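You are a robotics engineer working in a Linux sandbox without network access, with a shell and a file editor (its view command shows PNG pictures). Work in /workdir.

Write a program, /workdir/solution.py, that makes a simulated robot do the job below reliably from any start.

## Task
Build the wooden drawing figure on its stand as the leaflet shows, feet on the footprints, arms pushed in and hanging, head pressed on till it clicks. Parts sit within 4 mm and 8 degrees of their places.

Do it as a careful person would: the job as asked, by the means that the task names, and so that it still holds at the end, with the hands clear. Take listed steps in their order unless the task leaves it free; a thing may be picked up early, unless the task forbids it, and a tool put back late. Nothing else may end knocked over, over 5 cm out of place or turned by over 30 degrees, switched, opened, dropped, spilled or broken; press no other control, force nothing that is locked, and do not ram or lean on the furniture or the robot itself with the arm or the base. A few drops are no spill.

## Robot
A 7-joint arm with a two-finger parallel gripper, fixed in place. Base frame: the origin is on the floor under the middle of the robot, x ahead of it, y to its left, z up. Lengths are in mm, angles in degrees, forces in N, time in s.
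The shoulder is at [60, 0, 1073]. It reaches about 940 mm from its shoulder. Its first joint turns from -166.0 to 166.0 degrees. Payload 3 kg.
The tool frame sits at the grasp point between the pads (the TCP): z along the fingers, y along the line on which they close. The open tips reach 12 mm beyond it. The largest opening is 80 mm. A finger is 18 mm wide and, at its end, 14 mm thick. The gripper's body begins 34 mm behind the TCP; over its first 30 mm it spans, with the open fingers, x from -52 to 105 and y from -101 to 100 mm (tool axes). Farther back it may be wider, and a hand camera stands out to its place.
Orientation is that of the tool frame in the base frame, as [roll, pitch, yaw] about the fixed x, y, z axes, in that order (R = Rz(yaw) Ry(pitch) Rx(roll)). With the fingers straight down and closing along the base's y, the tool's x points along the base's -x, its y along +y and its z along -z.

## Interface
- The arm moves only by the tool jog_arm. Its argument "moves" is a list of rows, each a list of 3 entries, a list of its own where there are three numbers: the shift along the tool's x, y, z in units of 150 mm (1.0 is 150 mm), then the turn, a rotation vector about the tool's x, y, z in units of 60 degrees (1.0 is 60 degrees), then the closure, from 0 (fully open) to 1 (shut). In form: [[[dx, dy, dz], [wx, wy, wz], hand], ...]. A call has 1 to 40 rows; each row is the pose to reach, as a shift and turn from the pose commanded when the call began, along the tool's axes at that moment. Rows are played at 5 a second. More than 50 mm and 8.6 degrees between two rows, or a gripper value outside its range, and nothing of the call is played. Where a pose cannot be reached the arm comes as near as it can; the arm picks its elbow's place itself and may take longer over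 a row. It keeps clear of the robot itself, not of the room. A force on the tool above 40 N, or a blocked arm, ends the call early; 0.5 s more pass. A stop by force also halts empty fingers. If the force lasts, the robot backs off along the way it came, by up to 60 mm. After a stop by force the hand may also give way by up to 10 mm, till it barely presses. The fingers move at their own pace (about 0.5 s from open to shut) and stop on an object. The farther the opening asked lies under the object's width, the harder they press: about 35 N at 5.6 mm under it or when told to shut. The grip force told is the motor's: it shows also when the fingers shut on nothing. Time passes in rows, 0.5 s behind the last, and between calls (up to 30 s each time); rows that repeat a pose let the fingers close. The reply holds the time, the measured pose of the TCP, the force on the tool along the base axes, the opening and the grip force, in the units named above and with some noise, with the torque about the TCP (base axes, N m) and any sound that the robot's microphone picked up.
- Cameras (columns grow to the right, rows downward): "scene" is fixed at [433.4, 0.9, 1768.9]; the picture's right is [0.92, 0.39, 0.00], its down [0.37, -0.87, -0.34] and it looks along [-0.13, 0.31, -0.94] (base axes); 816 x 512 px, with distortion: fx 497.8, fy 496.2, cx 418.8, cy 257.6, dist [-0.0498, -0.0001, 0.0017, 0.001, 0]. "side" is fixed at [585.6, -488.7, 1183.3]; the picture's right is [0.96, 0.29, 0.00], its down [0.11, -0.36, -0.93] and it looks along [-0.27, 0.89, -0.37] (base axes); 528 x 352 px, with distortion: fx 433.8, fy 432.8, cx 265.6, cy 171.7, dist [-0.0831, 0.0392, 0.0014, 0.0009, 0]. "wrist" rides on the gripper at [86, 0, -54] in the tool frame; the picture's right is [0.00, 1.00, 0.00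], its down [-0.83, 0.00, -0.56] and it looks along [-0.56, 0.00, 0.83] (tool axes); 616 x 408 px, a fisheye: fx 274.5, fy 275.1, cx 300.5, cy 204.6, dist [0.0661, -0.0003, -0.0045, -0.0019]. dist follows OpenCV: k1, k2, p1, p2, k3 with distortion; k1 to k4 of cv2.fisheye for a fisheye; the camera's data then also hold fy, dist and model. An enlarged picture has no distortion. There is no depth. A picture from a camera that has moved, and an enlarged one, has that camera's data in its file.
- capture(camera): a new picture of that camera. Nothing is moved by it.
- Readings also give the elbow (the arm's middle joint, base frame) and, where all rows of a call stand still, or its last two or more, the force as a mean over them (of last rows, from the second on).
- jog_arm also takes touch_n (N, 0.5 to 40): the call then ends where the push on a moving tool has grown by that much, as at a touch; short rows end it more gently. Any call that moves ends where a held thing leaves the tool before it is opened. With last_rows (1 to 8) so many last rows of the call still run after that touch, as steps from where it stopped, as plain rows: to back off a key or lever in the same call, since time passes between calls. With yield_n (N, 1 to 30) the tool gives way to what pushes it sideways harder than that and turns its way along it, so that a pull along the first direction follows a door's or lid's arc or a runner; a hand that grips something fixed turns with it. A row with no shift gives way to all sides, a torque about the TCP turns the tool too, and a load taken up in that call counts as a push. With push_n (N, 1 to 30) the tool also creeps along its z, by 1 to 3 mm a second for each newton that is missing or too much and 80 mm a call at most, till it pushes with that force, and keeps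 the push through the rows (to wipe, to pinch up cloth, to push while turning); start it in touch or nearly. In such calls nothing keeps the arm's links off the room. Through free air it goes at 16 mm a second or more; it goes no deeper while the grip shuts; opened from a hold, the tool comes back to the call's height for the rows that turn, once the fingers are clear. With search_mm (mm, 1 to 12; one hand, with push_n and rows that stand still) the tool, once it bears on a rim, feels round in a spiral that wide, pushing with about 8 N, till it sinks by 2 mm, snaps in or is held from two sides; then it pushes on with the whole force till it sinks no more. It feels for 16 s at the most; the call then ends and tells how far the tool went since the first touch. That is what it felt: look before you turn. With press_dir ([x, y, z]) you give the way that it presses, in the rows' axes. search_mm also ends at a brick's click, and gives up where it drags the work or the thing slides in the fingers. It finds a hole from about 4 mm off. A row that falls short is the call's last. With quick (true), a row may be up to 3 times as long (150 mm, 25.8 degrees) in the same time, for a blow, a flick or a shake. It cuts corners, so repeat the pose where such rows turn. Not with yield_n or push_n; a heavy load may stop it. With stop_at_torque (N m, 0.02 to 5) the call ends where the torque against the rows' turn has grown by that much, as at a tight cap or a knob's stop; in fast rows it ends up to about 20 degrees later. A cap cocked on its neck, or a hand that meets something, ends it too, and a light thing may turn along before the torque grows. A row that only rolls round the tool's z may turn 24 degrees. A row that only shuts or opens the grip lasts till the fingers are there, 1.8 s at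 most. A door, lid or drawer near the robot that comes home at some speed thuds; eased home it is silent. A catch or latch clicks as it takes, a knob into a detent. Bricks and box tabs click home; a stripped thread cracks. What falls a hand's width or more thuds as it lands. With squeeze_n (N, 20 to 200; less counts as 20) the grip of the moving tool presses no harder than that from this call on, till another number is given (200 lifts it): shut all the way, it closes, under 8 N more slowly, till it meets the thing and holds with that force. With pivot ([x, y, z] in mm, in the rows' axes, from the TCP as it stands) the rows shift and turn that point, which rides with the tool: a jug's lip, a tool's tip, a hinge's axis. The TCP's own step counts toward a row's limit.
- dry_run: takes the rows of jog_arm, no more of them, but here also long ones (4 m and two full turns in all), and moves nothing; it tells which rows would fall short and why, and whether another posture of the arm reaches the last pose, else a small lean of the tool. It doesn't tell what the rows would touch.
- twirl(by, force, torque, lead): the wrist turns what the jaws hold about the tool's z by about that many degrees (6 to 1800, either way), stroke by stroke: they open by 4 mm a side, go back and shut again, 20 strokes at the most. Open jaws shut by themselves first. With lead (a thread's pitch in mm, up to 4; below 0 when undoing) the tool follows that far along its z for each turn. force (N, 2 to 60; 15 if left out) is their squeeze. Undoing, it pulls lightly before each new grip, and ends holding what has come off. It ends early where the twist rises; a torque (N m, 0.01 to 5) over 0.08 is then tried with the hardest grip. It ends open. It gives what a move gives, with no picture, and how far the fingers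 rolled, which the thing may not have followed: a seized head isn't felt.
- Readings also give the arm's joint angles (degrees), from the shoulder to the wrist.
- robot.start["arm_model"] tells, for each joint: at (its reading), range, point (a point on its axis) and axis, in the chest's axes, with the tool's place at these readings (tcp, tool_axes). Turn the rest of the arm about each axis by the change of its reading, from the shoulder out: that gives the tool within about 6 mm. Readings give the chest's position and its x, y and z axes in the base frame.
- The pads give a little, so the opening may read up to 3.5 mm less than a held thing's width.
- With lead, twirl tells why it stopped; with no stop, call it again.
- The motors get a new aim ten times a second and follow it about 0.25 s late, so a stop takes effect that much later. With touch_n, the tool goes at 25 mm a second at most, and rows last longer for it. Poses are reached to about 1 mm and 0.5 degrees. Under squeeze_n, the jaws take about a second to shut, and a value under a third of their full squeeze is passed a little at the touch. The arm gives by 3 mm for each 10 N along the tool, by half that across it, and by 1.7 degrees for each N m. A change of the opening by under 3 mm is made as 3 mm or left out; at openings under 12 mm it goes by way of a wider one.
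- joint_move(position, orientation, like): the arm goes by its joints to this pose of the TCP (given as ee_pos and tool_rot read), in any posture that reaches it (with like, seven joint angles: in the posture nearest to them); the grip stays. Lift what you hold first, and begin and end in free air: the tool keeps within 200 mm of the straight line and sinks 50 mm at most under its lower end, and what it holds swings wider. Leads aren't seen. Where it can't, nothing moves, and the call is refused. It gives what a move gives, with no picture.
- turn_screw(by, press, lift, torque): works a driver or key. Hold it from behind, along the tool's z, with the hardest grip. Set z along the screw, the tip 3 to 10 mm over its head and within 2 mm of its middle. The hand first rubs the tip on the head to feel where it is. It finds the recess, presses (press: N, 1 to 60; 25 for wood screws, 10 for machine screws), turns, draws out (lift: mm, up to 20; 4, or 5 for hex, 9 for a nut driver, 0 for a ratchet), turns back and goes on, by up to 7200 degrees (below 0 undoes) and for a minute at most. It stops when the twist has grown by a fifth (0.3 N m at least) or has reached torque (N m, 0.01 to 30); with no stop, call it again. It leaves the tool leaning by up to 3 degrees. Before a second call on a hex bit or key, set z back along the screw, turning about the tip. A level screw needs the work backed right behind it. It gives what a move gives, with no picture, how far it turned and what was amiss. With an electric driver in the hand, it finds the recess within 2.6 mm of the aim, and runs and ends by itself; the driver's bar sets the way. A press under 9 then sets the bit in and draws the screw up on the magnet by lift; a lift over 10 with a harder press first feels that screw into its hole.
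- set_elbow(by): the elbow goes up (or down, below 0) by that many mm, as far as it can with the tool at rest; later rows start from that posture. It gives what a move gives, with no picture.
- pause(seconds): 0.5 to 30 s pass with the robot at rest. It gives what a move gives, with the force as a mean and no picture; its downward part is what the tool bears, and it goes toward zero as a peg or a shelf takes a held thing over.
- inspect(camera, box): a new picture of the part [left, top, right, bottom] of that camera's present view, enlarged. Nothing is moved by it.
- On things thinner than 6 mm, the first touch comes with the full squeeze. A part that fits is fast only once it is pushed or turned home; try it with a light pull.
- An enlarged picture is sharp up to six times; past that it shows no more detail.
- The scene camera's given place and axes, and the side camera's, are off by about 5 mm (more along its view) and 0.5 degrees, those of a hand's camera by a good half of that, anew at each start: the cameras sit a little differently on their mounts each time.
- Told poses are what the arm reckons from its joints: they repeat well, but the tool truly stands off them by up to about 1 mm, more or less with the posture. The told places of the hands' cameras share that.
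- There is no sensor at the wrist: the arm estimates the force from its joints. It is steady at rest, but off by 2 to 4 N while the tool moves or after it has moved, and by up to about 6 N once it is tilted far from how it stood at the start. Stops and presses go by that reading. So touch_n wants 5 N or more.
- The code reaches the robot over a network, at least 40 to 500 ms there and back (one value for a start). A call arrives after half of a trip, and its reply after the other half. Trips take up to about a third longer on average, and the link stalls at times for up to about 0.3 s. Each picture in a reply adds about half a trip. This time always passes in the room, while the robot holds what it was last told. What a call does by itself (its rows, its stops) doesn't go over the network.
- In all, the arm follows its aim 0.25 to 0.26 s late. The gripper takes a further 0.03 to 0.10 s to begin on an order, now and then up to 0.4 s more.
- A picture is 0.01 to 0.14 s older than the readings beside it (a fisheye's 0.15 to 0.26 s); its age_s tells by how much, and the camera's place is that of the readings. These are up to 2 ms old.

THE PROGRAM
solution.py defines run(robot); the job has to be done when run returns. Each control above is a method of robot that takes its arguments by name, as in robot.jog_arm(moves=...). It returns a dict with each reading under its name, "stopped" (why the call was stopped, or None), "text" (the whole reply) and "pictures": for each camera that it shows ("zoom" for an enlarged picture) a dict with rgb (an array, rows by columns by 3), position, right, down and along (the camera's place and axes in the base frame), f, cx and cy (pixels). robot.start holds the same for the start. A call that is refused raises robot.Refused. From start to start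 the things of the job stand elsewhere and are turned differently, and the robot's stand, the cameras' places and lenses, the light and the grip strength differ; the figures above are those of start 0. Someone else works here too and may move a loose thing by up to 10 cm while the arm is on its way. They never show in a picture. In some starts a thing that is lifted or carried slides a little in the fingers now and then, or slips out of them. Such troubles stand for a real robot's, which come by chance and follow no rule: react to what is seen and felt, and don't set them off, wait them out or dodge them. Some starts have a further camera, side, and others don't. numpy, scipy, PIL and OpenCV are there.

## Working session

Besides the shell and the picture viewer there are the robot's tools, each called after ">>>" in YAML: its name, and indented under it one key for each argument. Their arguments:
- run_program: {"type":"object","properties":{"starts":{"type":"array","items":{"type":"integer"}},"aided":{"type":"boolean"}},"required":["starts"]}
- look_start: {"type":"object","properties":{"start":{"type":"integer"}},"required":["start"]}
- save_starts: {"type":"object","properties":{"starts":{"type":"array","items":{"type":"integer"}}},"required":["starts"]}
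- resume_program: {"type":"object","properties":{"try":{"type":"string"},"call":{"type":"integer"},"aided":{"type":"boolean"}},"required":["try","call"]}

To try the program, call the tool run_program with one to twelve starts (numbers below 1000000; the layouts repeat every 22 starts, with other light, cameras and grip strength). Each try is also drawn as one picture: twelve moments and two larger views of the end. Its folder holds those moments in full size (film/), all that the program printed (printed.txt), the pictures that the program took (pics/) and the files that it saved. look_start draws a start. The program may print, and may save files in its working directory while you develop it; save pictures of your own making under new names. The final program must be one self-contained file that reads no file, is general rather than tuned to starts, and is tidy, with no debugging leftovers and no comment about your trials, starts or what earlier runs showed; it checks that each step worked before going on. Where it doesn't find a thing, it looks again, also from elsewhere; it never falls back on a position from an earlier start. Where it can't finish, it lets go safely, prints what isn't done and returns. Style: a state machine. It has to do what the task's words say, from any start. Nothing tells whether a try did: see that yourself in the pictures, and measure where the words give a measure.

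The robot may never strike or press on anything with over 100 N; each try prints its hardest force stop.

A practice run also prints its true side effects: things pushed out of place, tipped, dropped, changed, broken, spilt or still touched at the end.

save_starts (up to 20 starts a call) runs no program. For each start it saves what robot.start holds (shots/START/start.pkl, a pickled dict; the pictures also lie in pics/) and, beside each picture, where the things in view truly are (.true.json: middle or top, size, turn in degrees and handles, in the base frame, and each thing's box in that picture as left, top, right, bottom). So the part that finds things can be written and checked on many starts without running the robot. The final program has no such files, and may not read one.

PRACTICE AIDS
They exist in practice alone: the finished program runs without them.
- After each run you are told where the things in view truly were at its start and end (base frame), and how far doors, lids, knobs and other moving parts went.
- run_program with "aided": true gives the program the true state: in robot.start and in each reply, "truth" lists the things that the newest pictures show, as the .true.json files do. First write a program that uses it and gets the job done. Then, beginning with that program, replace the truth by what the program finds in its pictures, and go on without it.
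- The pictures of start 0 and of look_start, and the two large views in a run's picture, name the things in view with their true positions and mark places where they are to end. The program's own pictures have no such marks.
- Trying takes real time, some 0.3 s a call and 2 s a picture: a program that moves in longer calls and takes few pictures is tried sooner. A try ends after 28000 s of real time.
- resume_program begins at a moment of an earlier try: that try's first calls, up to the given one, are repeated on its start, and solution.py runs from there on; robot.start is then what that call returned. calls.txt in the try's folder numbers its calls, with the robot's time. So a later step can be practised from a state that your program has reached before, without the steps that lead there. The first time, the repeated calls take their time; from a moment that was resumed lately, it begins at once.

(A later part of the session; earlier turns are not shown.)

```bash
cd /workdir; mkdir -p dev; cat > dev/base.py <<'E'
import math, time, pickle
import numpy as np, cv2
from scipy.spatial.transform import Rotation as Rot

def unit(v):
    v=np.asarray(v,float); return v/np.linalg.norm(v)
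def rot_of(r): return Rot.from_euler('xyz',r['tool_rot'],degrees=True).as_matrix()
def frame(z,x):
    z=unit(z); x=unit(np.asarray(x,float)-z*np.dot(x,z)); return np.column_stack([x,np.cross(z,x),z])
def project(pic,P):
    d=np.atleast_2d(np.asarray(P,float))-pic['position']
    x,y,z=d@pic['right'],d@pic['down'],d@pic['along']
    k=pic.get('dist'); m=pic.get('model')
    if m=='fisheye':
        r=np.hypot(x,y)+1e-12; t=np.arctan2(r,z); td=t*(1+k[0]*t**2+k[1]*t**4+k[2]*t**6+k[3]*t**8); a,b=x/r*td,y/r*td
    else:
        a,b=x/z,y/z
        if m=='radial':
            r2=a*a+b*b; g=1+k[0]*r2+k[1]*r2**2+k[4]*r2**3
            a,b=a*g+2*k[2]*a*b+k[3]*(r2+2*a*a),b*g+k[2]*(r2+2*b*b)+2*k[3]*a*b
    return np.column_stack([pic['f']*a+pic['cx'],pic.get('fy',pic['f'])*b+pic['cy']])
class Arm:
    def __init__(s,robot):
        s.r=robot; s.last=robot.start; s.p=np.array(s.last['ee_pos'],float); s.R=rot_of(s.last); s.hand=0.0
    def go(s,p=None,R=None,hand=None,step=45,astep=8,**kw):
        p=s.p if p is None else np.asarray(p,float); R=s.R if R is None else R
        if hand is not None: s.hand=hand
        d=s.R.T@(p-s.p); w=Rot.from_matrix(s.R.T@R).as_rotvec(degrees=True)
        n=max(1,math.ceil(np.linalg.norm(d)/step),math.ceil(np.linalg.norm(w)/astep))
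        rows=[[list(d*i/n/150),list(w*i/n/60),s.hand] for i in range(1,n+1)]
        s.last=s.r.jog_arm(moves=rows,**kw)
        s.p,s.R=p,R
        if s.last['stopped']:
            print('STOP',s.last['stopped']); s.p=np.array(s.last['ee_pos'],float); s.R=rot_of(s.last)
        return s.last
    def zoom(s,cam,pic,P,half):
        u,v=project(pic,P)[0]
        return s.r.inspect(camera=cam,box=[int(u-half),int(v-half),int(u+half),int(v+half)])['pictures']['zoom']
E
cat > dev/e1.py <<'E'
def run(robot):
    a=Arm(robot)
    print(robot.start['truth'])
    r=a.go(a.p+[0,0,100]); print(r['text']); print(r.keys(), r.get('pictures',{}).keys())
    # leaflet from wrist
    L=np.array([605,585,873.])
    d=unit([1,1,0])
    R=frame(d*0.95+np.array([0,0,0.05]),[0,0,1])
    R=frame(d*np.cos(np.radians(0))+np.array([0,0,0]),[0,0,1])
    R=frame(d*0.5-np.array([0,0,0.87]),-d)
    r=a.go(L-d*270+[0,0,90],R); print(r['text'])
    r=robot.capture(camera='wrist'); print(r['text'])
    pic=r['pictures']['wrist']
    for box in ([100,40,500,340],[150,80,300,230],[300,80,450,230],[150,200,300,350],[300,200,450,350]):
        r=robot.inspect(camera='wrist',box=box); z=r['pictures']['zoom']; print({k:(v if k!='rgb' else v.shape) for k,v in z.items()}, r['clock'])
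    print(r['text'])
    for box in ([420,220,500,300],[440,290,600,470],[330,60,490,200]):
        r=robot.inspect(camera='scene',box=box); z=r['pictures']['zoom']; print({k:(v if k!='rgb' else v.shape) for k,v in z.items()}, r['clock'])
    r=robot.inspect(camera='side',box=[320,55,480,215])
    r=robot.inspect(camera='side',box=[300,160,460,330])
E
cat dev/base.py dev/e1.py > solution.py
```

```text
(no output)
```

>>> run_program:
  starts: [0]
  aided: true

```text
start 0: the program crashed; ended at 5 s after 4 calls; force stops 0; side effects: none; picture: runs/003_start0/film.png
truly, at the start (base frame, mm): figure stand middle [384.0, 360.0, 761.0], turned -32.0 degrees; wooden lower leg middle [187.0, 592.0, 799.0], turned 89.0 degrees; wooden thigh middle [117.0, 540.0, 791.0], turned -82.0 degrees; wooden arm middle [524.0, 243.0, 756.0], turned -102.0 degrees; wooden lower leg middle [174.0, 711.0, 799.0], turned -113.0 degrees; wooden thigh middle [86.0, 738.0, 791.0], turned 71.0 degrees; wooden arm middle [494.0, 141.0, 756.0], turned 138.0 degrees; wooden hip block middle [636.0, 153.0, 784.0], turned -63.0 degrees; wooden waist ball middle [133.0, 461.0, 758.0], turned -126.0 degrees; wooden chest block middle [593.0, 50.0, 786.0], turned -36.0 degrees; wooden head middle [529.0, 103.0, 762.0], turned 14.0 degrees; leg parts board middle [140.0, 642.0, 749.0], turned -45.0 degrees
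truly, at the end (base frame, mm): figure stand middle [384.0, 360.0, 761.0], turned -32.0 degrees; wooden lower leg middle [187.0, 592.0, 799.0], turned 89.0 degrees; wooden thigh middle [117.0, 540.0, 791.0], turned -82.0 degrees; wooden arm middle [524.0, 243.0, 756.0], turned -102.0 degrees; wooden lower leg middle [174.0, 711.0, 799.0], turned -113.0 degrees; wooden thigh middle [86.0, 738.0, 791.0], turned 71.0 degrees; wooden arm middle [494.0, 141.0, 756.0], turned 138.0 degrees; wooden hip block middle [636.0, 153.0, 784.0], turned -63.0 degrees; wooden waist ball middle [133.0, 461.0, 758.0], turned -126.0 degrees; wooden chest block middle [593.0, 50.0, 786.0], turned -36.0 degrees; wooden head middle [529.0, 103.0, 762.0], turned 14.0 degrees; drawing figure leaflet middle [580.0, 609.0, 873.0], turned -47.0 degrees; body parts board middle [567.0, 186.0, 820.0], turned -43.0 degrees; leg parts board middle [140.0, 642.0, 749.0], turned -45.0 degrees
aw': 138.0, 'tilt': 89, 'foot_top_z': [739.0, 773.0]}, {'name': 'wooden hip block', 'centre': [636.0, 153.0, 784.0], 'size': [59.0, 37.0, 70.0], 'yaw': -63.0, 'tilt': 0, 'foot_top_z': [749.0, 819.0]}, {'name': 'wooden waist ball', 'centre': [133.0, 461.0, 758.0], 'size': [33.0, 33.0, 18.0], 'yaw': -126.0, 'tilt': 0, 'foot_top_z': [749.0, 767.0]}, {'name': 'wooden chest block', 'centre': [593.0, 50.0, 786.0], 'size': [61.0, 37.0, 74.0], 'yaw': -36.0, 'tilt': 0, 'foot_top_z': [749.0, 823.0]}, {'name': 'wooden head', 'centre': [529.0, 103.0, 762.0], 'size': [31.0, 31.0, 52.0], 'yaw': 14.0, 'tilt': 77, 'foot_top_z': [735.0, 789.0]}, {'name': 'leg parts board', 'centre': [140.0, 642.0, 749.0], 'size': [260.0, 300.0, 18.0], 'yaw': -45.0, 'tilt': 0, 'foot_top_z': [740.0, 758.0]}]
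clock: 1.2
ee_pos: [20.8, 437.1, 1085.8]
tool_rot: [179.9, 0.0, 180.0]
contact_force: [0.7, -1.0, -0.8]
wrist_torque: [-0.01, -0.08, 0.04]
finger_gap: 80.1
finger_force: 0.1
joint angles: [54.8, -24.7, 36.9, 136.8, 16.2, 64.2, 82.0]
elbow: [-21.9, -31.0, 1388.1]
joints allow a turn about the tool's z of: [40.0, -310.0]
chest position: [-0.1, 0.2, 1073.1]
chest axes: [[1.0, 0.0, 0.0], [0.0, 1.0, -0.0001], [0.0, 0.0001, 1.0]]
dict_keys(['stopped', 'text', 'clock', 'ee_pos', 'tool_rot', 'contact_force', 'wrist_torque', 'finger_gap', 'finger_force', 'joint angles', 'elbow', "joints allow a turn about the tool's z of", 'chest position', 'chest axes', 'truth', 'pictures']) dict_keys([])
clock: 4.1
ee_pos: [414.5, 394.0, 963.3]
tool_rot: [-179.9, 29.9, -134.8]
contact_force: [0.6, -1.7, -1.6]
wrist_torque: [0.11, -0.1, 0.09]
finger_gap: 80.1
finger_force: 0.0
joint angles: [30.9, 0.6, 14.5, 148.6, -17.0, 1.0, 17.0]
elbow: [121.1, 60.0, 1388.0]
joints allow a turn about the tool's z of: [100.0, -220.0]
chest position: [-0.0, 0.1, 1073.1]
chest axes: [[1.0, -0.0001, 0.0], [0.0001, 1.0, 0.0], [0.0, 0.0, 1.0]]
taken
Traceback (most recent call last):
  File "solution.py", line 53, in run
    r=robot.inspect(camera='wrist',box=box); z=r['pictures']['zoom']; print({k:(v if k!='rgb' else v.shape) for k,v in z.items()}, r['clock'])
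                                                                                                                                   ~^^^^^^^^^
KeyError: 'clock'
```

>>> run_program:
  starts: [0]
  aided: true

```text
start 0: the program ran to its end; ended at 7 s after 13 calls; force stops 0; side effects: none; picture: runs/004_start0/film.png
truly, at the start (base frame, mm): figure stand middle [384.0, 360.0, 761.0], turned -32.0 degrees; wooden lower leg middle [187.0, 592.0, 799.0], turned 89.0 degrees; wooden thigh middle [117.0, 540.0, 791.0], turned -82.0 degrees; wooden arm middle [524.0, 243.0, 756.0], turned -102.0 degrees; wooden lower leg middle [174.0, 711.0, 799.0], turned -113.0 degrees; wooden thigh middle [86.0, 738.0, 791.0], turned 71.0 degrees; wooden arm middle [494.0, 141.0, 756.0], turned 138.0 degrees; wooden hip block middle [636.0, 153.0, 784.0], turned -63.0 degrees; wooden waist ball middle [133.0, 461.0, 758.0], turned -126.0 degrees; wooden chest block middle [593.0, 50.0, 786.0], turned -36.0 degrees; wooden head middle [529.0, 103.0, 762.0], turned 14.0 degrees; leg parts board middle [140.0, 642.0, 749.0], turned -45.0 degrees
truly, at the end (base frame, mm): figure stand middle [384.0, 360.0, 761.0], turned -32.0 degrees; wooden lower leg middle [187.0, 592.0, 799.0], turned 89.0 degrees; wooden thigh middle [117.0, 540.0, 791.0], turned -82.0 degrees; wooden arm middle [524.0, 243.0, 756.0], turned -102.0 degrees; wooden lower leg middle [174.0, 711.0, 799.0], turned -113.0 degrees; wooden thigh middle [86.0, 738.0, 791.0], turned 71.0 degrees; wooden arm middle [494.0, 141.0, 756.0], turned 138.0 degrees; wooden hip block middle [636.0, 153.0, 784.0], turned -63.0 degrees; wooden waist ball middle [133.0, 461.0, 758.0],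 turned -126.0 degrees; wooden chest block middle [593.0, 50.0, 786.0], turned -36.0 degrees; wooden head middle [529.0, 103.0, 762.0], turned 14.0 degrees; drawing figure leaflet middle [580.0, 609.0, 873.0], turned -47.0 degrees; body parts board middle [567.0, 186.0, 820.0], turned -43.0 degrees; leg parts board middle [140.0, 642.0, 749.0], turned -45.0 degrees
414.5, 394.0, 963.3]
tool_rot: [-179.9, 29.9, -134.8]
contact_force: [0.6, -1.7, -1.6]
wrist_torque: [0.11, -0.1, 0.09]
finger_gap: 80.1
finger_force: 0.0
joint angles: [30.9, 0.6, 14.5, 148.6, -17.0, 1.0, 17.0]
elbow: [121.1, 60.0, 1388.0]
joints allow a turn about the tool's z of: [100.0, -220.0]
chest position: [-0.0, 0.1, 1073.1]
chest axes: [[1.0, -0.0001, 0.0], [0.0001, 1.0, 0.0], [0.0, 0.0, 1.0]]
taken
{'position': array([343. , 320.5, 968.9]), 'right': array([-0.7083,  0.7059, -0.0014]), 'down': array([0.3071, 0.31  , 0.8998]), 'along': array([ 0.6356,  0.6369, -0.4363]), 'f': 317.6, 'cx': 308.9, 'cy': 334.8, 'age_s': 0.195, 'rgb': (616, 616, 3)}
{'position': array([343. , 320.6, 968.9]), 'right': array([-0.7083,  0.7059, -0.0013]), 'down': array([0.307 , 0.3098, 0.8999]), 'along': array([ 0.6357,  0.637 , -0.4362]), 'f': 971.0, 'cx': 617.6, 'cy': 514.1, 'age_s': 0.223, 'rgb': (616, 616, 3)}
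{'position': array([342.9, 320.6, 969. ]), 'right': array([-0.7083,  0.7059, -0.0013]), 'down': array([0.307 , 0.3098, 0.8999]), 'along': array([ 0.6356,  0.637 , -0.4362]), 'f': 973.7, 'cx': 1.6, 'cy': 514.4, 'age_s': 0.203, 'rgb': (616, 616, 3)}
{'position': array([342.9, 320.7, 969. ]), 'right': array([-0.7083,  0.7059, -0.0013]), 'down': array([0.307 , 0.3098, 0.8999]), 'along': array([ 0.6357,  0.637 , -0.4362]), 'f': 947.6, 'cx': 617.5, 'cy': 18.7, 'age_s': 0.207, 'rgb': (616, 616, 3)}
{'position': array([342.9, 320.7, 968.9]), 'right': array([-0.7083,  0.7059, -0.0013]), 'down': array([0.3071, 0.3098, 0.8999]), 'along': array([ 0.6356,  0.637 , -0.4362]), 'f': 949.6, 'cx': 1.5, 'cy': 18.5, 'age_s': 0.224, 'rgb': (616, 616, 3)}
3.46 times; it has an f, cx and cy of its own
{'position': array([4.3340e+02, 9.0000e-01, 1.7689e+03]), 'right': array([0.9216, 0.3882, 0.    ]), 'down': array([ 0.3657, -0.8682, -0.3353]), 'along': array([-0.1302,  0.309 , -0.9421]), 'f': 3158.0, 'cx': 146.0, 'cy': 239.7, 'age_s': 0.096, 'rgb': (510, 816, 3)}
{'position': array([4.3340e+02, 9.0000e-01, 1.7689e+03]), 'right': array([0.9216, 0.3882, 0.    ]), 'down': array([ 0.3657, -0.8682, -0.3353]), 'along': array([-0.1302,  0.309 , -0.9421]), 'f': 1385.0, 'cx': 123.0, 'cy': -90.5, 'age_s': 0.08, 'rgb': (510, 816, 3)}
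{'position': array([4.3340e+02, 9.0000e-01, 1.7689e+03]), 'right': array([0.9216, 0.3882, 0.    ]), 'down': array([ 0.3657, -0.8682, -0.3353]), 'along': array([-0.1302,  0.309 , -0.9421]), 'f': 1777.8, 'cx': 440.2, 'cy': 716.6, 'age_s': 0.074, 'rgb': (510, 816, 3)}
```

```bash
cd /workdir; ls runs/004_start0/pics; cat runs/004_start0/calls.txt
```

```text
000_scene.json
000_scene.png
000_side.json
000_side.png
000_wrist.json
000_wrist.png
003_wrist.json
003_wrist.png
004_zoom.json
004_zoom.png
005_zoom.json
005_zoom.png
006_zoom.json
006_zoom.png
008_zoom.json
008_zoom.png
009_zoom.json
009_zoom.png
010_zoom.json
010_zoom.png
011_zoom.json
011_zoom.png
012_zoom.json
012_zoom.png
013_zoom.json
013_zoom.png
014_zoom.json
014_zoom.png
1 1.2 s jog_arm
2 4.1 s jog_arm
3 4.3 s capture
4 4.5 s inspect
5 4.8 s inspect
6 5.1 s inspect
7 5.3 s inspect
8 5.6 s inspect
9 5.9 s inspect
10 6.1 s inspect
11 6.4 s inspect
12 6.7 s inspect
13 6.9 s inspect
```

View /workdir/runs/004_start0/film.png

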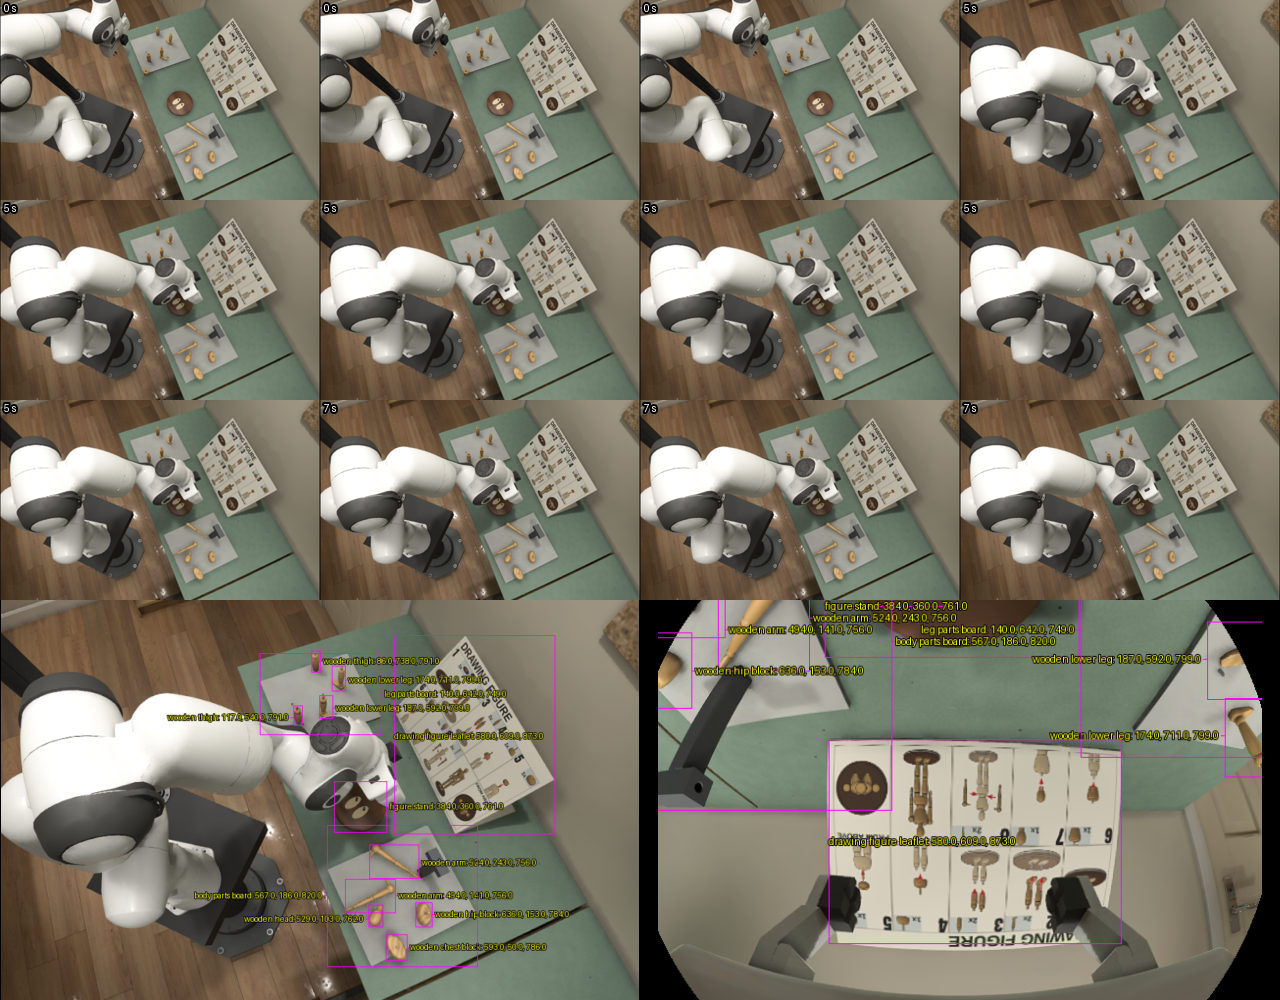

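View /workdir/runs/004_start0/pics/003_wrist.png

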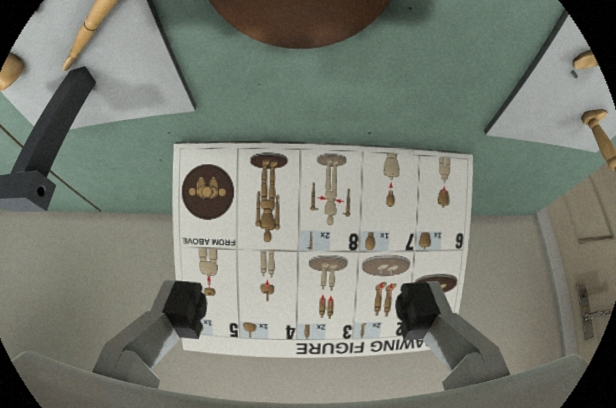

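```bash
cd /workdir; cat > dev/mont.py <<'E'
import sys,cv2,numpy as np
# usage: mont.py out cols size files...   (file suffix :r rotates by 180)
out,cols,size=sys.argv[1],int(sys.argv[2]),int(sys.argv[3])
ims=[]
for f in sys.argv[4:]:
    r=f.endswith(':r'); f=f[:-2] if r else f
    im=cv2.imread(f)
    if r: im=im[::-1,::-1]
    s=size/max(im.shape[:2]); im=cv2.resize(im,None,fx=s,fy=s,interpolation=cv2.INTER_AREA if s<1 else cv2.INTER_CUBIC)
    cv2.putText(im,f.split('/')[-1][:-4],(3,12),0,0.4,(0,255,255),1); ims.append(im)
H=max(i.shape[0] for i in ims); W=max(i.shape[1] for i in ims)
rows=-(-len(ims)//cols); M=np.zeros((rows*H,cols*W,3),np.uint8)
for k,i in enumerate(ims): M[k//cols*H:k//cols*H+i.shape[0],k%cols*W:k%cols*W+i.shape[1]]=i
cv2.imwrite(out,M)
E
P=runs/004_start0/pics; python3 dev/mont.py /tmp/m.png 2 616 $P/009_zoom.png:r $P/008_zoom.png:r $P/006_zoom.png:r $P/005_zoom.png:r;  python3 dev/mont.py /tmp/m1.png 2 700 $P/011_zoom.png $P/012_zoom.png $P/013_zoom.png $P/014_zoom.png
```

```text
(no output)
```

View /tmp/m.png

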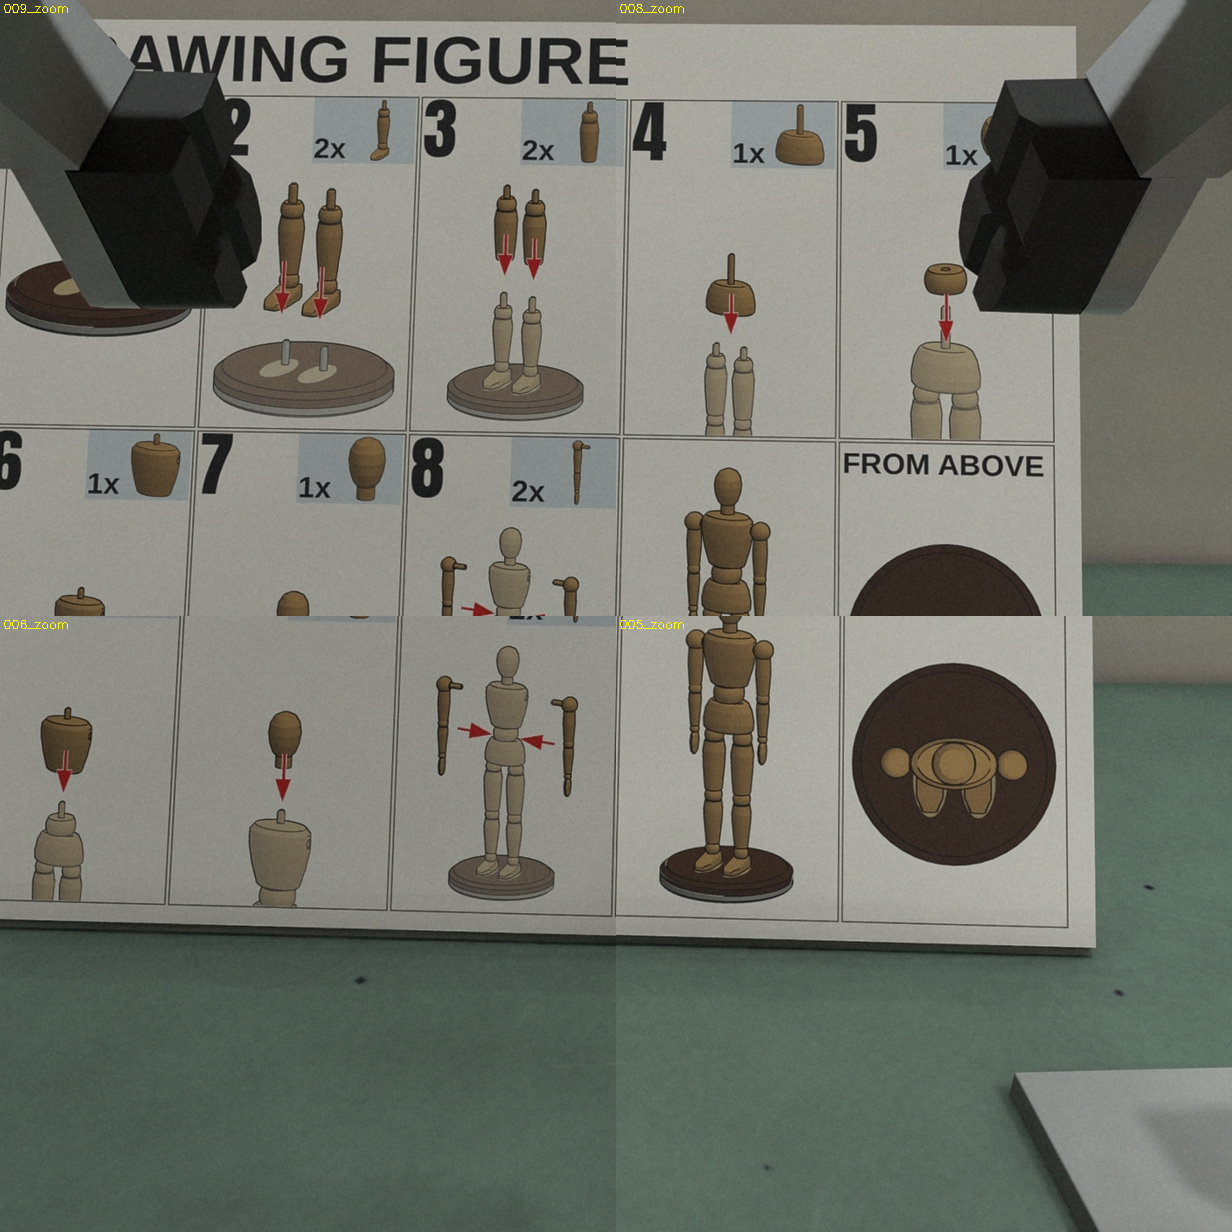

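View /tmp/m1.png

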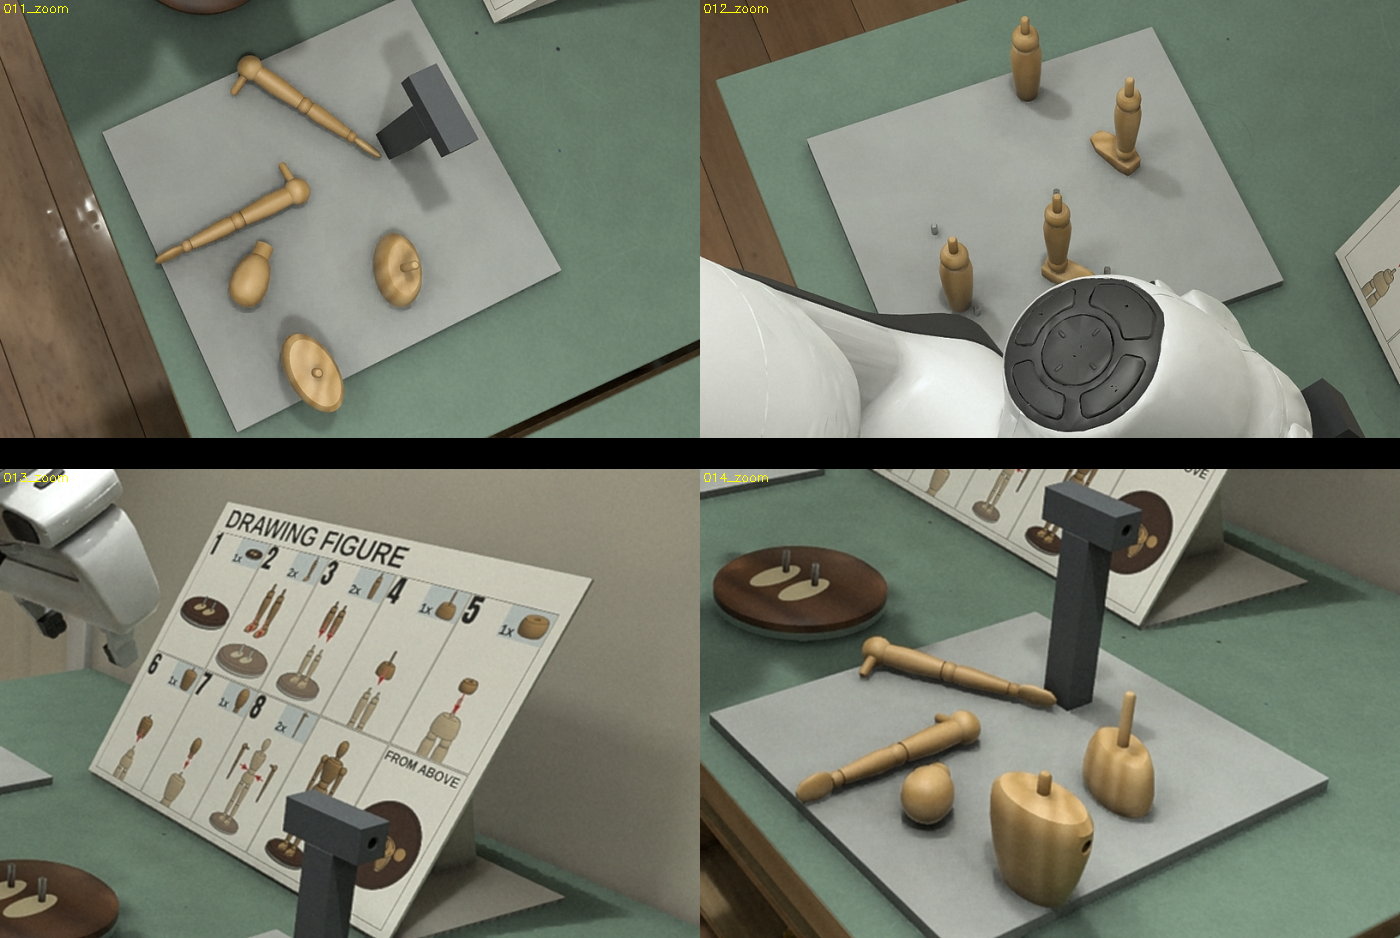

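```bash
cd /workdir; cat >> dev/base.py <<'E'
CAM=np.array([86.,0,-54]); ALONG=unit([-0.5624,0,0.8269])
def azv(a): return np.array([math.cos(math.radians(a)),math.sin(math.radians(a)),0])
def view_pose(P,az,el,dist,off=0):
    """camera at azimuth az, elevation el from P"""
    d=azv(az)*math.cos(math.radians(el))+[0,0,math.sin(math.radians(el))]
    R=frame([0,0,-1],azv(az))
    R=R@Rot.from_euler('y',el-55.8+off,degrees=True).as_matrix()
    return np.asarray(P)+d*dist-R@CAM,R
def truth(r,name): return [t for t in r['truth'] if name in t['name']]
def wrist_pic(r):
    R=rot_of(r); p=np.array(r['ee_pos'])
    return dict(position=p+R@CAM,right=R[:,1],along=R@ALONG,down=R@np.cross(ALONG,[0,1,0]),f=274.5,fy=275.1,cx=300.5,cy=204.6,dist=[0.0661,-0.0003,-0.0045,-0.0019],model='fisheye')
E
cat > dev/e2.py <<'E'
def run(robot):
    a=Arm(robot); log=[]
    def shot(tag,P,az,el,dist,rad,off=0):
        p,R=view_pose(P,az,el,dist,off)
        top=max(a.p[2],p[2],930)
        a.go([a.p[0],a.p[1],top]); a.go([p[0],p[1],top],R); a.go(p,R); r=robot.pause(seconds=0.5)
        z=a.zoom('wrist',wrist_pic(r),P,275*rad/dist)
        log.append((tag,{k:v for k,v in r.items() if k not in('pictures','truth')},z)); print(tag,r['ee_pos'],r['joint angles'])
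    a.go(a.p+[0,0,60])
    S=[384,360,762]
    for az,el,d in ((225,56,200),(160,56,200),(225,90,220),(280,56,200),(330,56,200),(225,35,230),(160,80,200)): shot('stand',S,az,el,d,85)
    shot('pins',S,225,56,160,40);shot('pins',S,290,56,160,40);shot('pins',S,225,35,160,40)
    for az,el,d in ((180,35,230),(260,35,230),(300,56,200),(260,85,220)): shot('shin',[185,592,799],az,el,d,62)
    for az,el,d in ((180,35,220),(230,35,220),(300,56,200)): shot('thigh',[117,540,791],az,el,d,55)
    for az,el,d in ((180,35,160),(270,35,160),(270,85,160)): shot('waist',[133,461,758],az,el,d,30)
    for az,el,d in ((207,45,230),(290,35,200),(330,56,200),(290,88,200)): shot('hip',[636,153,784],az,el,d,48)
    for az,el,d in ((234,35,200),(324,40,200),(280,56,200),(280,88,200)): shot('chest',[593,50,786],az,el,d,52)
    for az,el,d in ((280,88,180),(194,56,200),(240,40,180)): shot('head',[529,103,762],az,el,d,38)
    for az,el,d in ((230,88,200),(230,40,230),(170,45,230)): shot('arm',[494,141,756],az,el,d,80)
    for az,el,d in ((230,88,200),(230,45,230),(170,45,230)): shot('arm2',[524,243,756],az,el,d,80)
    a.go(a.p+[0,0,100])
    for h in (0,0.4,0.7,1.0):
        a.go(hand=h); r=robot.pause(seconds=0.8); z=robot.inspect(camera='wrist',box=[150,230,450,400])['pictures']['zoom']; log.append(('fingers',{k:v for k,v in r.items() if k not in('pictures','truth')},z)); print(r['finger_gap'])
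    pickle.dump(log,open('geo0.pkl','wb'))
E
cat dev/base.py dev/e2.py > solution.py
```

```text
(no output)
```

>>> run_program:
  starts: [0]
  aided: true

```text
start 0: the program ran to its end; ended at 242 s after 199 calls; force stops 1, the hardest at 40 N; side effects: none; picture: runs/005_start0/film.png
truly, at the start (base frame, mm): figure stand middle [384.0, 360.0, 761.0], turned -32.0 degrees; wooden lower leg middle [187.0, 592.0, 799.0], turned 89.0 degrees; wooden thigh middle [117.0, 540.0, 791.0], turned -82.0 degrees; wooden arm middle [524.0, 243.0, 756.0], turned -102.0 degrees; wooden lower leg middle [174.0, 711.0, 799.0], turned -113.0 degrees; wooden thigh middle [86.0, 738.0, 791.0], turned 71.0 degrees; wooden arm middle [494.0, 141.0, 756.0], turned 138.0 degrees; wooden hip block middle [636.0, 153.0, 784.0], turned -63.0 degrees; wooden waist ball middle [133.0, 461.0, 758.0], turned -126.0 degrees; wooden chest block middle [593.0, 50.0, 786.0], turned -36.0 degrees; wooden head middle [529.0, 103.0, 762.0], turned 14.0 degrees; leg parts board middle [140.0, 642.0, 749.0], turned -45.0 degrees
truly, at the end (base frame, mm): figure stand middle [384.0, 360.0, 761.0], turned -32.0 degrees; wooden lower leg middle [187.0, 592.0, 799.0], turned 89.0 degrees; wooden thigh middle [117.0, 540.0, 791.0], turned -82.0 degrees; wooden arm middle [524.0, 244.0, 756.0], turned -102.0 degrees; wooden lower leg middle [174.0, 711.0, 799.0], turned -113.0 degrees; wooden thigh middle [86.0, 738.0, 791.0], turned 71.0 degrees; wooden arm middle [494.0, 141.0, 756.0], turned 138.0 degrees; wooden hip block middle [637.0, 153.0, 784.0], turned -63.0 degrees; wooden waist ball middle [133.0, 461.0, 758.0], turned -126.0 degrees; wooden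 chest block middle [593.0, 51.0, 786.0], turned -36.0 degrees; wooden head middle [529.0, 104.0, 762.0], turned 15.0 degrees; body parts board middle [567.0, 186.0, 820.0], turned -43.0 degrees; drawing figure leaflet middle [580.0, 609.0, 873.0], turned -47.0 degrees
8, 139.4, -5.5, 30.6, -101.0]
stand [321.3, 296.5, 874.2] [26.7, -1.4, 30.8, 167.2, 30.9, -7.3, -18.6]
stand [404.2, 352.6, 875.2] [4.6, 18.5, 35.5, 130.1, 13.6, 48.1, 49.4]
pins [381.1, 357.1, 840.2] [9.1, 17.5, 36.0, 140.3, -22.6, 27.4, 19.1]
pins [385.0, 356.0, 840.1] [7.3, 18.2, 37.4, 139.8, -24.5, 28.0, -44.6]
pins [361.6, 337.3, 834.3] [62.1, 13.8, -18.1, 156.4, -22.0, -11.0, 22.6]
shin [95.8, 591.7, 910.9] [74.2, 21.6, 17.6, 115.7, -36.2, 50.3, 116.0]
shin [169.4, 504.0, 910.9] [47.3, 6.7, 28.2, 147.2, -11.3, 6.4, 5.7]
shin [197.6, 569.7, 910.7] [44.9, 22.0, 32.5, 118.6, -16.8, 44.0, -32.1]
shin [190.0, 620.9, 929.4] [63.0, 45.7, 22.9, 72.0, -14.4, 94.7, 6.3]
thigh [36.7, 540.4, 897.7] [100.0, 15.4, -3.0, 126.1, -28.9, 44.9, 118.9]
thigh [64.8, 477.8, 897.5] [91.2, 3.2, -3.7, 148.2, -47.0, 17.1, 81.4]
thigh [129.5, 517.3, 902.1] [89.9, 10.7, -7.5, 132.8, 2.0, 36.7, -38.8]
waist [101.4, 461.1, 830.0] [115.5, 15.8, -26.8, 142.7, -32.4, 26.6, 119.1]
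waist [132.8, 429.0, 830.0] [45.3, 16.6, 41.8, 157.1, 40.5, -13.7, -47.4]
waist [132.8, 495.4, 828.4] [41.3, 39.7, 44.8, 112.1, -30.3, 73.0, 14.0]
hip [575.4, 122.2, 909.8] [-8.0, 8.8, 20.6, 138.6, -1.2, 22.9, -13.9]
hip [657.6, 92.4, 879.2] [-26.6, 31.8, 33.2, 111.0, 4.5, 47.8, -109.7]
hip [658.1, 139.8, 895.9] [-17.4, 28.2, 32.4, 112.4, -21.2, 45.1, -123.0]
hip [623.5, 187.4, 892.5] [8.2, 26.0, 19.1, 112.9, -49.7, 58.0, -50.9]
chest [554.5, -2.7, 881.0] [-20.2, 8.7, 19.4, 143.2, 41.0, 21.5, -92.8]
chest [637.8, 17.1, 887.0] [-21.0, 27.2, 22.0, 110.1, -0.9, 57.3, -143.5]
chest [597.2, 24.3, 898.1] [-13.7, 13.7, 16.2, 129.7, -6.9, 37.1, -92.4]
chest [586.1, 85.9, 894.9] [3.3, 17.0, 14.2, 125.4, -47.1, 53.6, -48.6]
head [522.4, 139.9, 850.4] [8.2, 17.9, 16.8, 132.0, -48.6, 52.0, -37.2]
head [503.2, 95.9, 874.4] [0.2, 5.4, 11.7, 146.3, -2.1, 28.7, -0.4]
head [508.4, 67.7, 849.5] [4.9, 8.6, 5.7, 149.2, 43.2, 16.2, -90.5]
arm [517.6, 169.2, 865.1] [13.9, 24.2, 11.6, 116.6, -18.5, 70.7, -13.1]
arm [443.5, 80.4, 875.8] [21.6, -4.3, -5.8, 162.1, 43.4, 12.4, -76.1]
arm [427.0, 152.6, 881.9] [-21.3, -7.2, 46.2, 162.3, -4.8, 13.9, 39.4]
STOP stopped in row 2: the force on the tool passed its limit at 40 N (the readings are from after the stop); the commanded pose is now the measured one
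arm2 [548.0, 270.8, 900.2] [0.8, 38.5, 38.1, 96.0, -28.3, 87.6, -0.6]
arm2 [480.3, 190.8, 882.0] [-23.4, 5.1, 46.7, 151.2, 4.7, 15.8, -31.6]
arm2 [456.8, 254.6, 882.6] [-76.5, -13.5, 114.0, 147.8, 12.5, 19.9, 37.4]
80.1
48.0
24.0
0.0
```

```bash
cd /workdir; ls runs/*/ | tail -12
```

```text
pics
printed.txt
solution.py

runs/005_start0/:
calls.txt
film
film.png
geo0.pkl
pics
printed.txt
solution.py
```

```bash
cd /workdir; F=(runs/005_start0/pics/*zoom.png); echo ${#F[@]}; python3 dev/mont.py /tmp/m.png 5 320 ${F[@]:0:20}; python3 dev/mont.py /tmp/m1.png 5 320 ${F[@]:20:17};  python3 dev/mont.py /tmp/m2.png 2 616 ${F[@]:37:4}
```

```text
41
```

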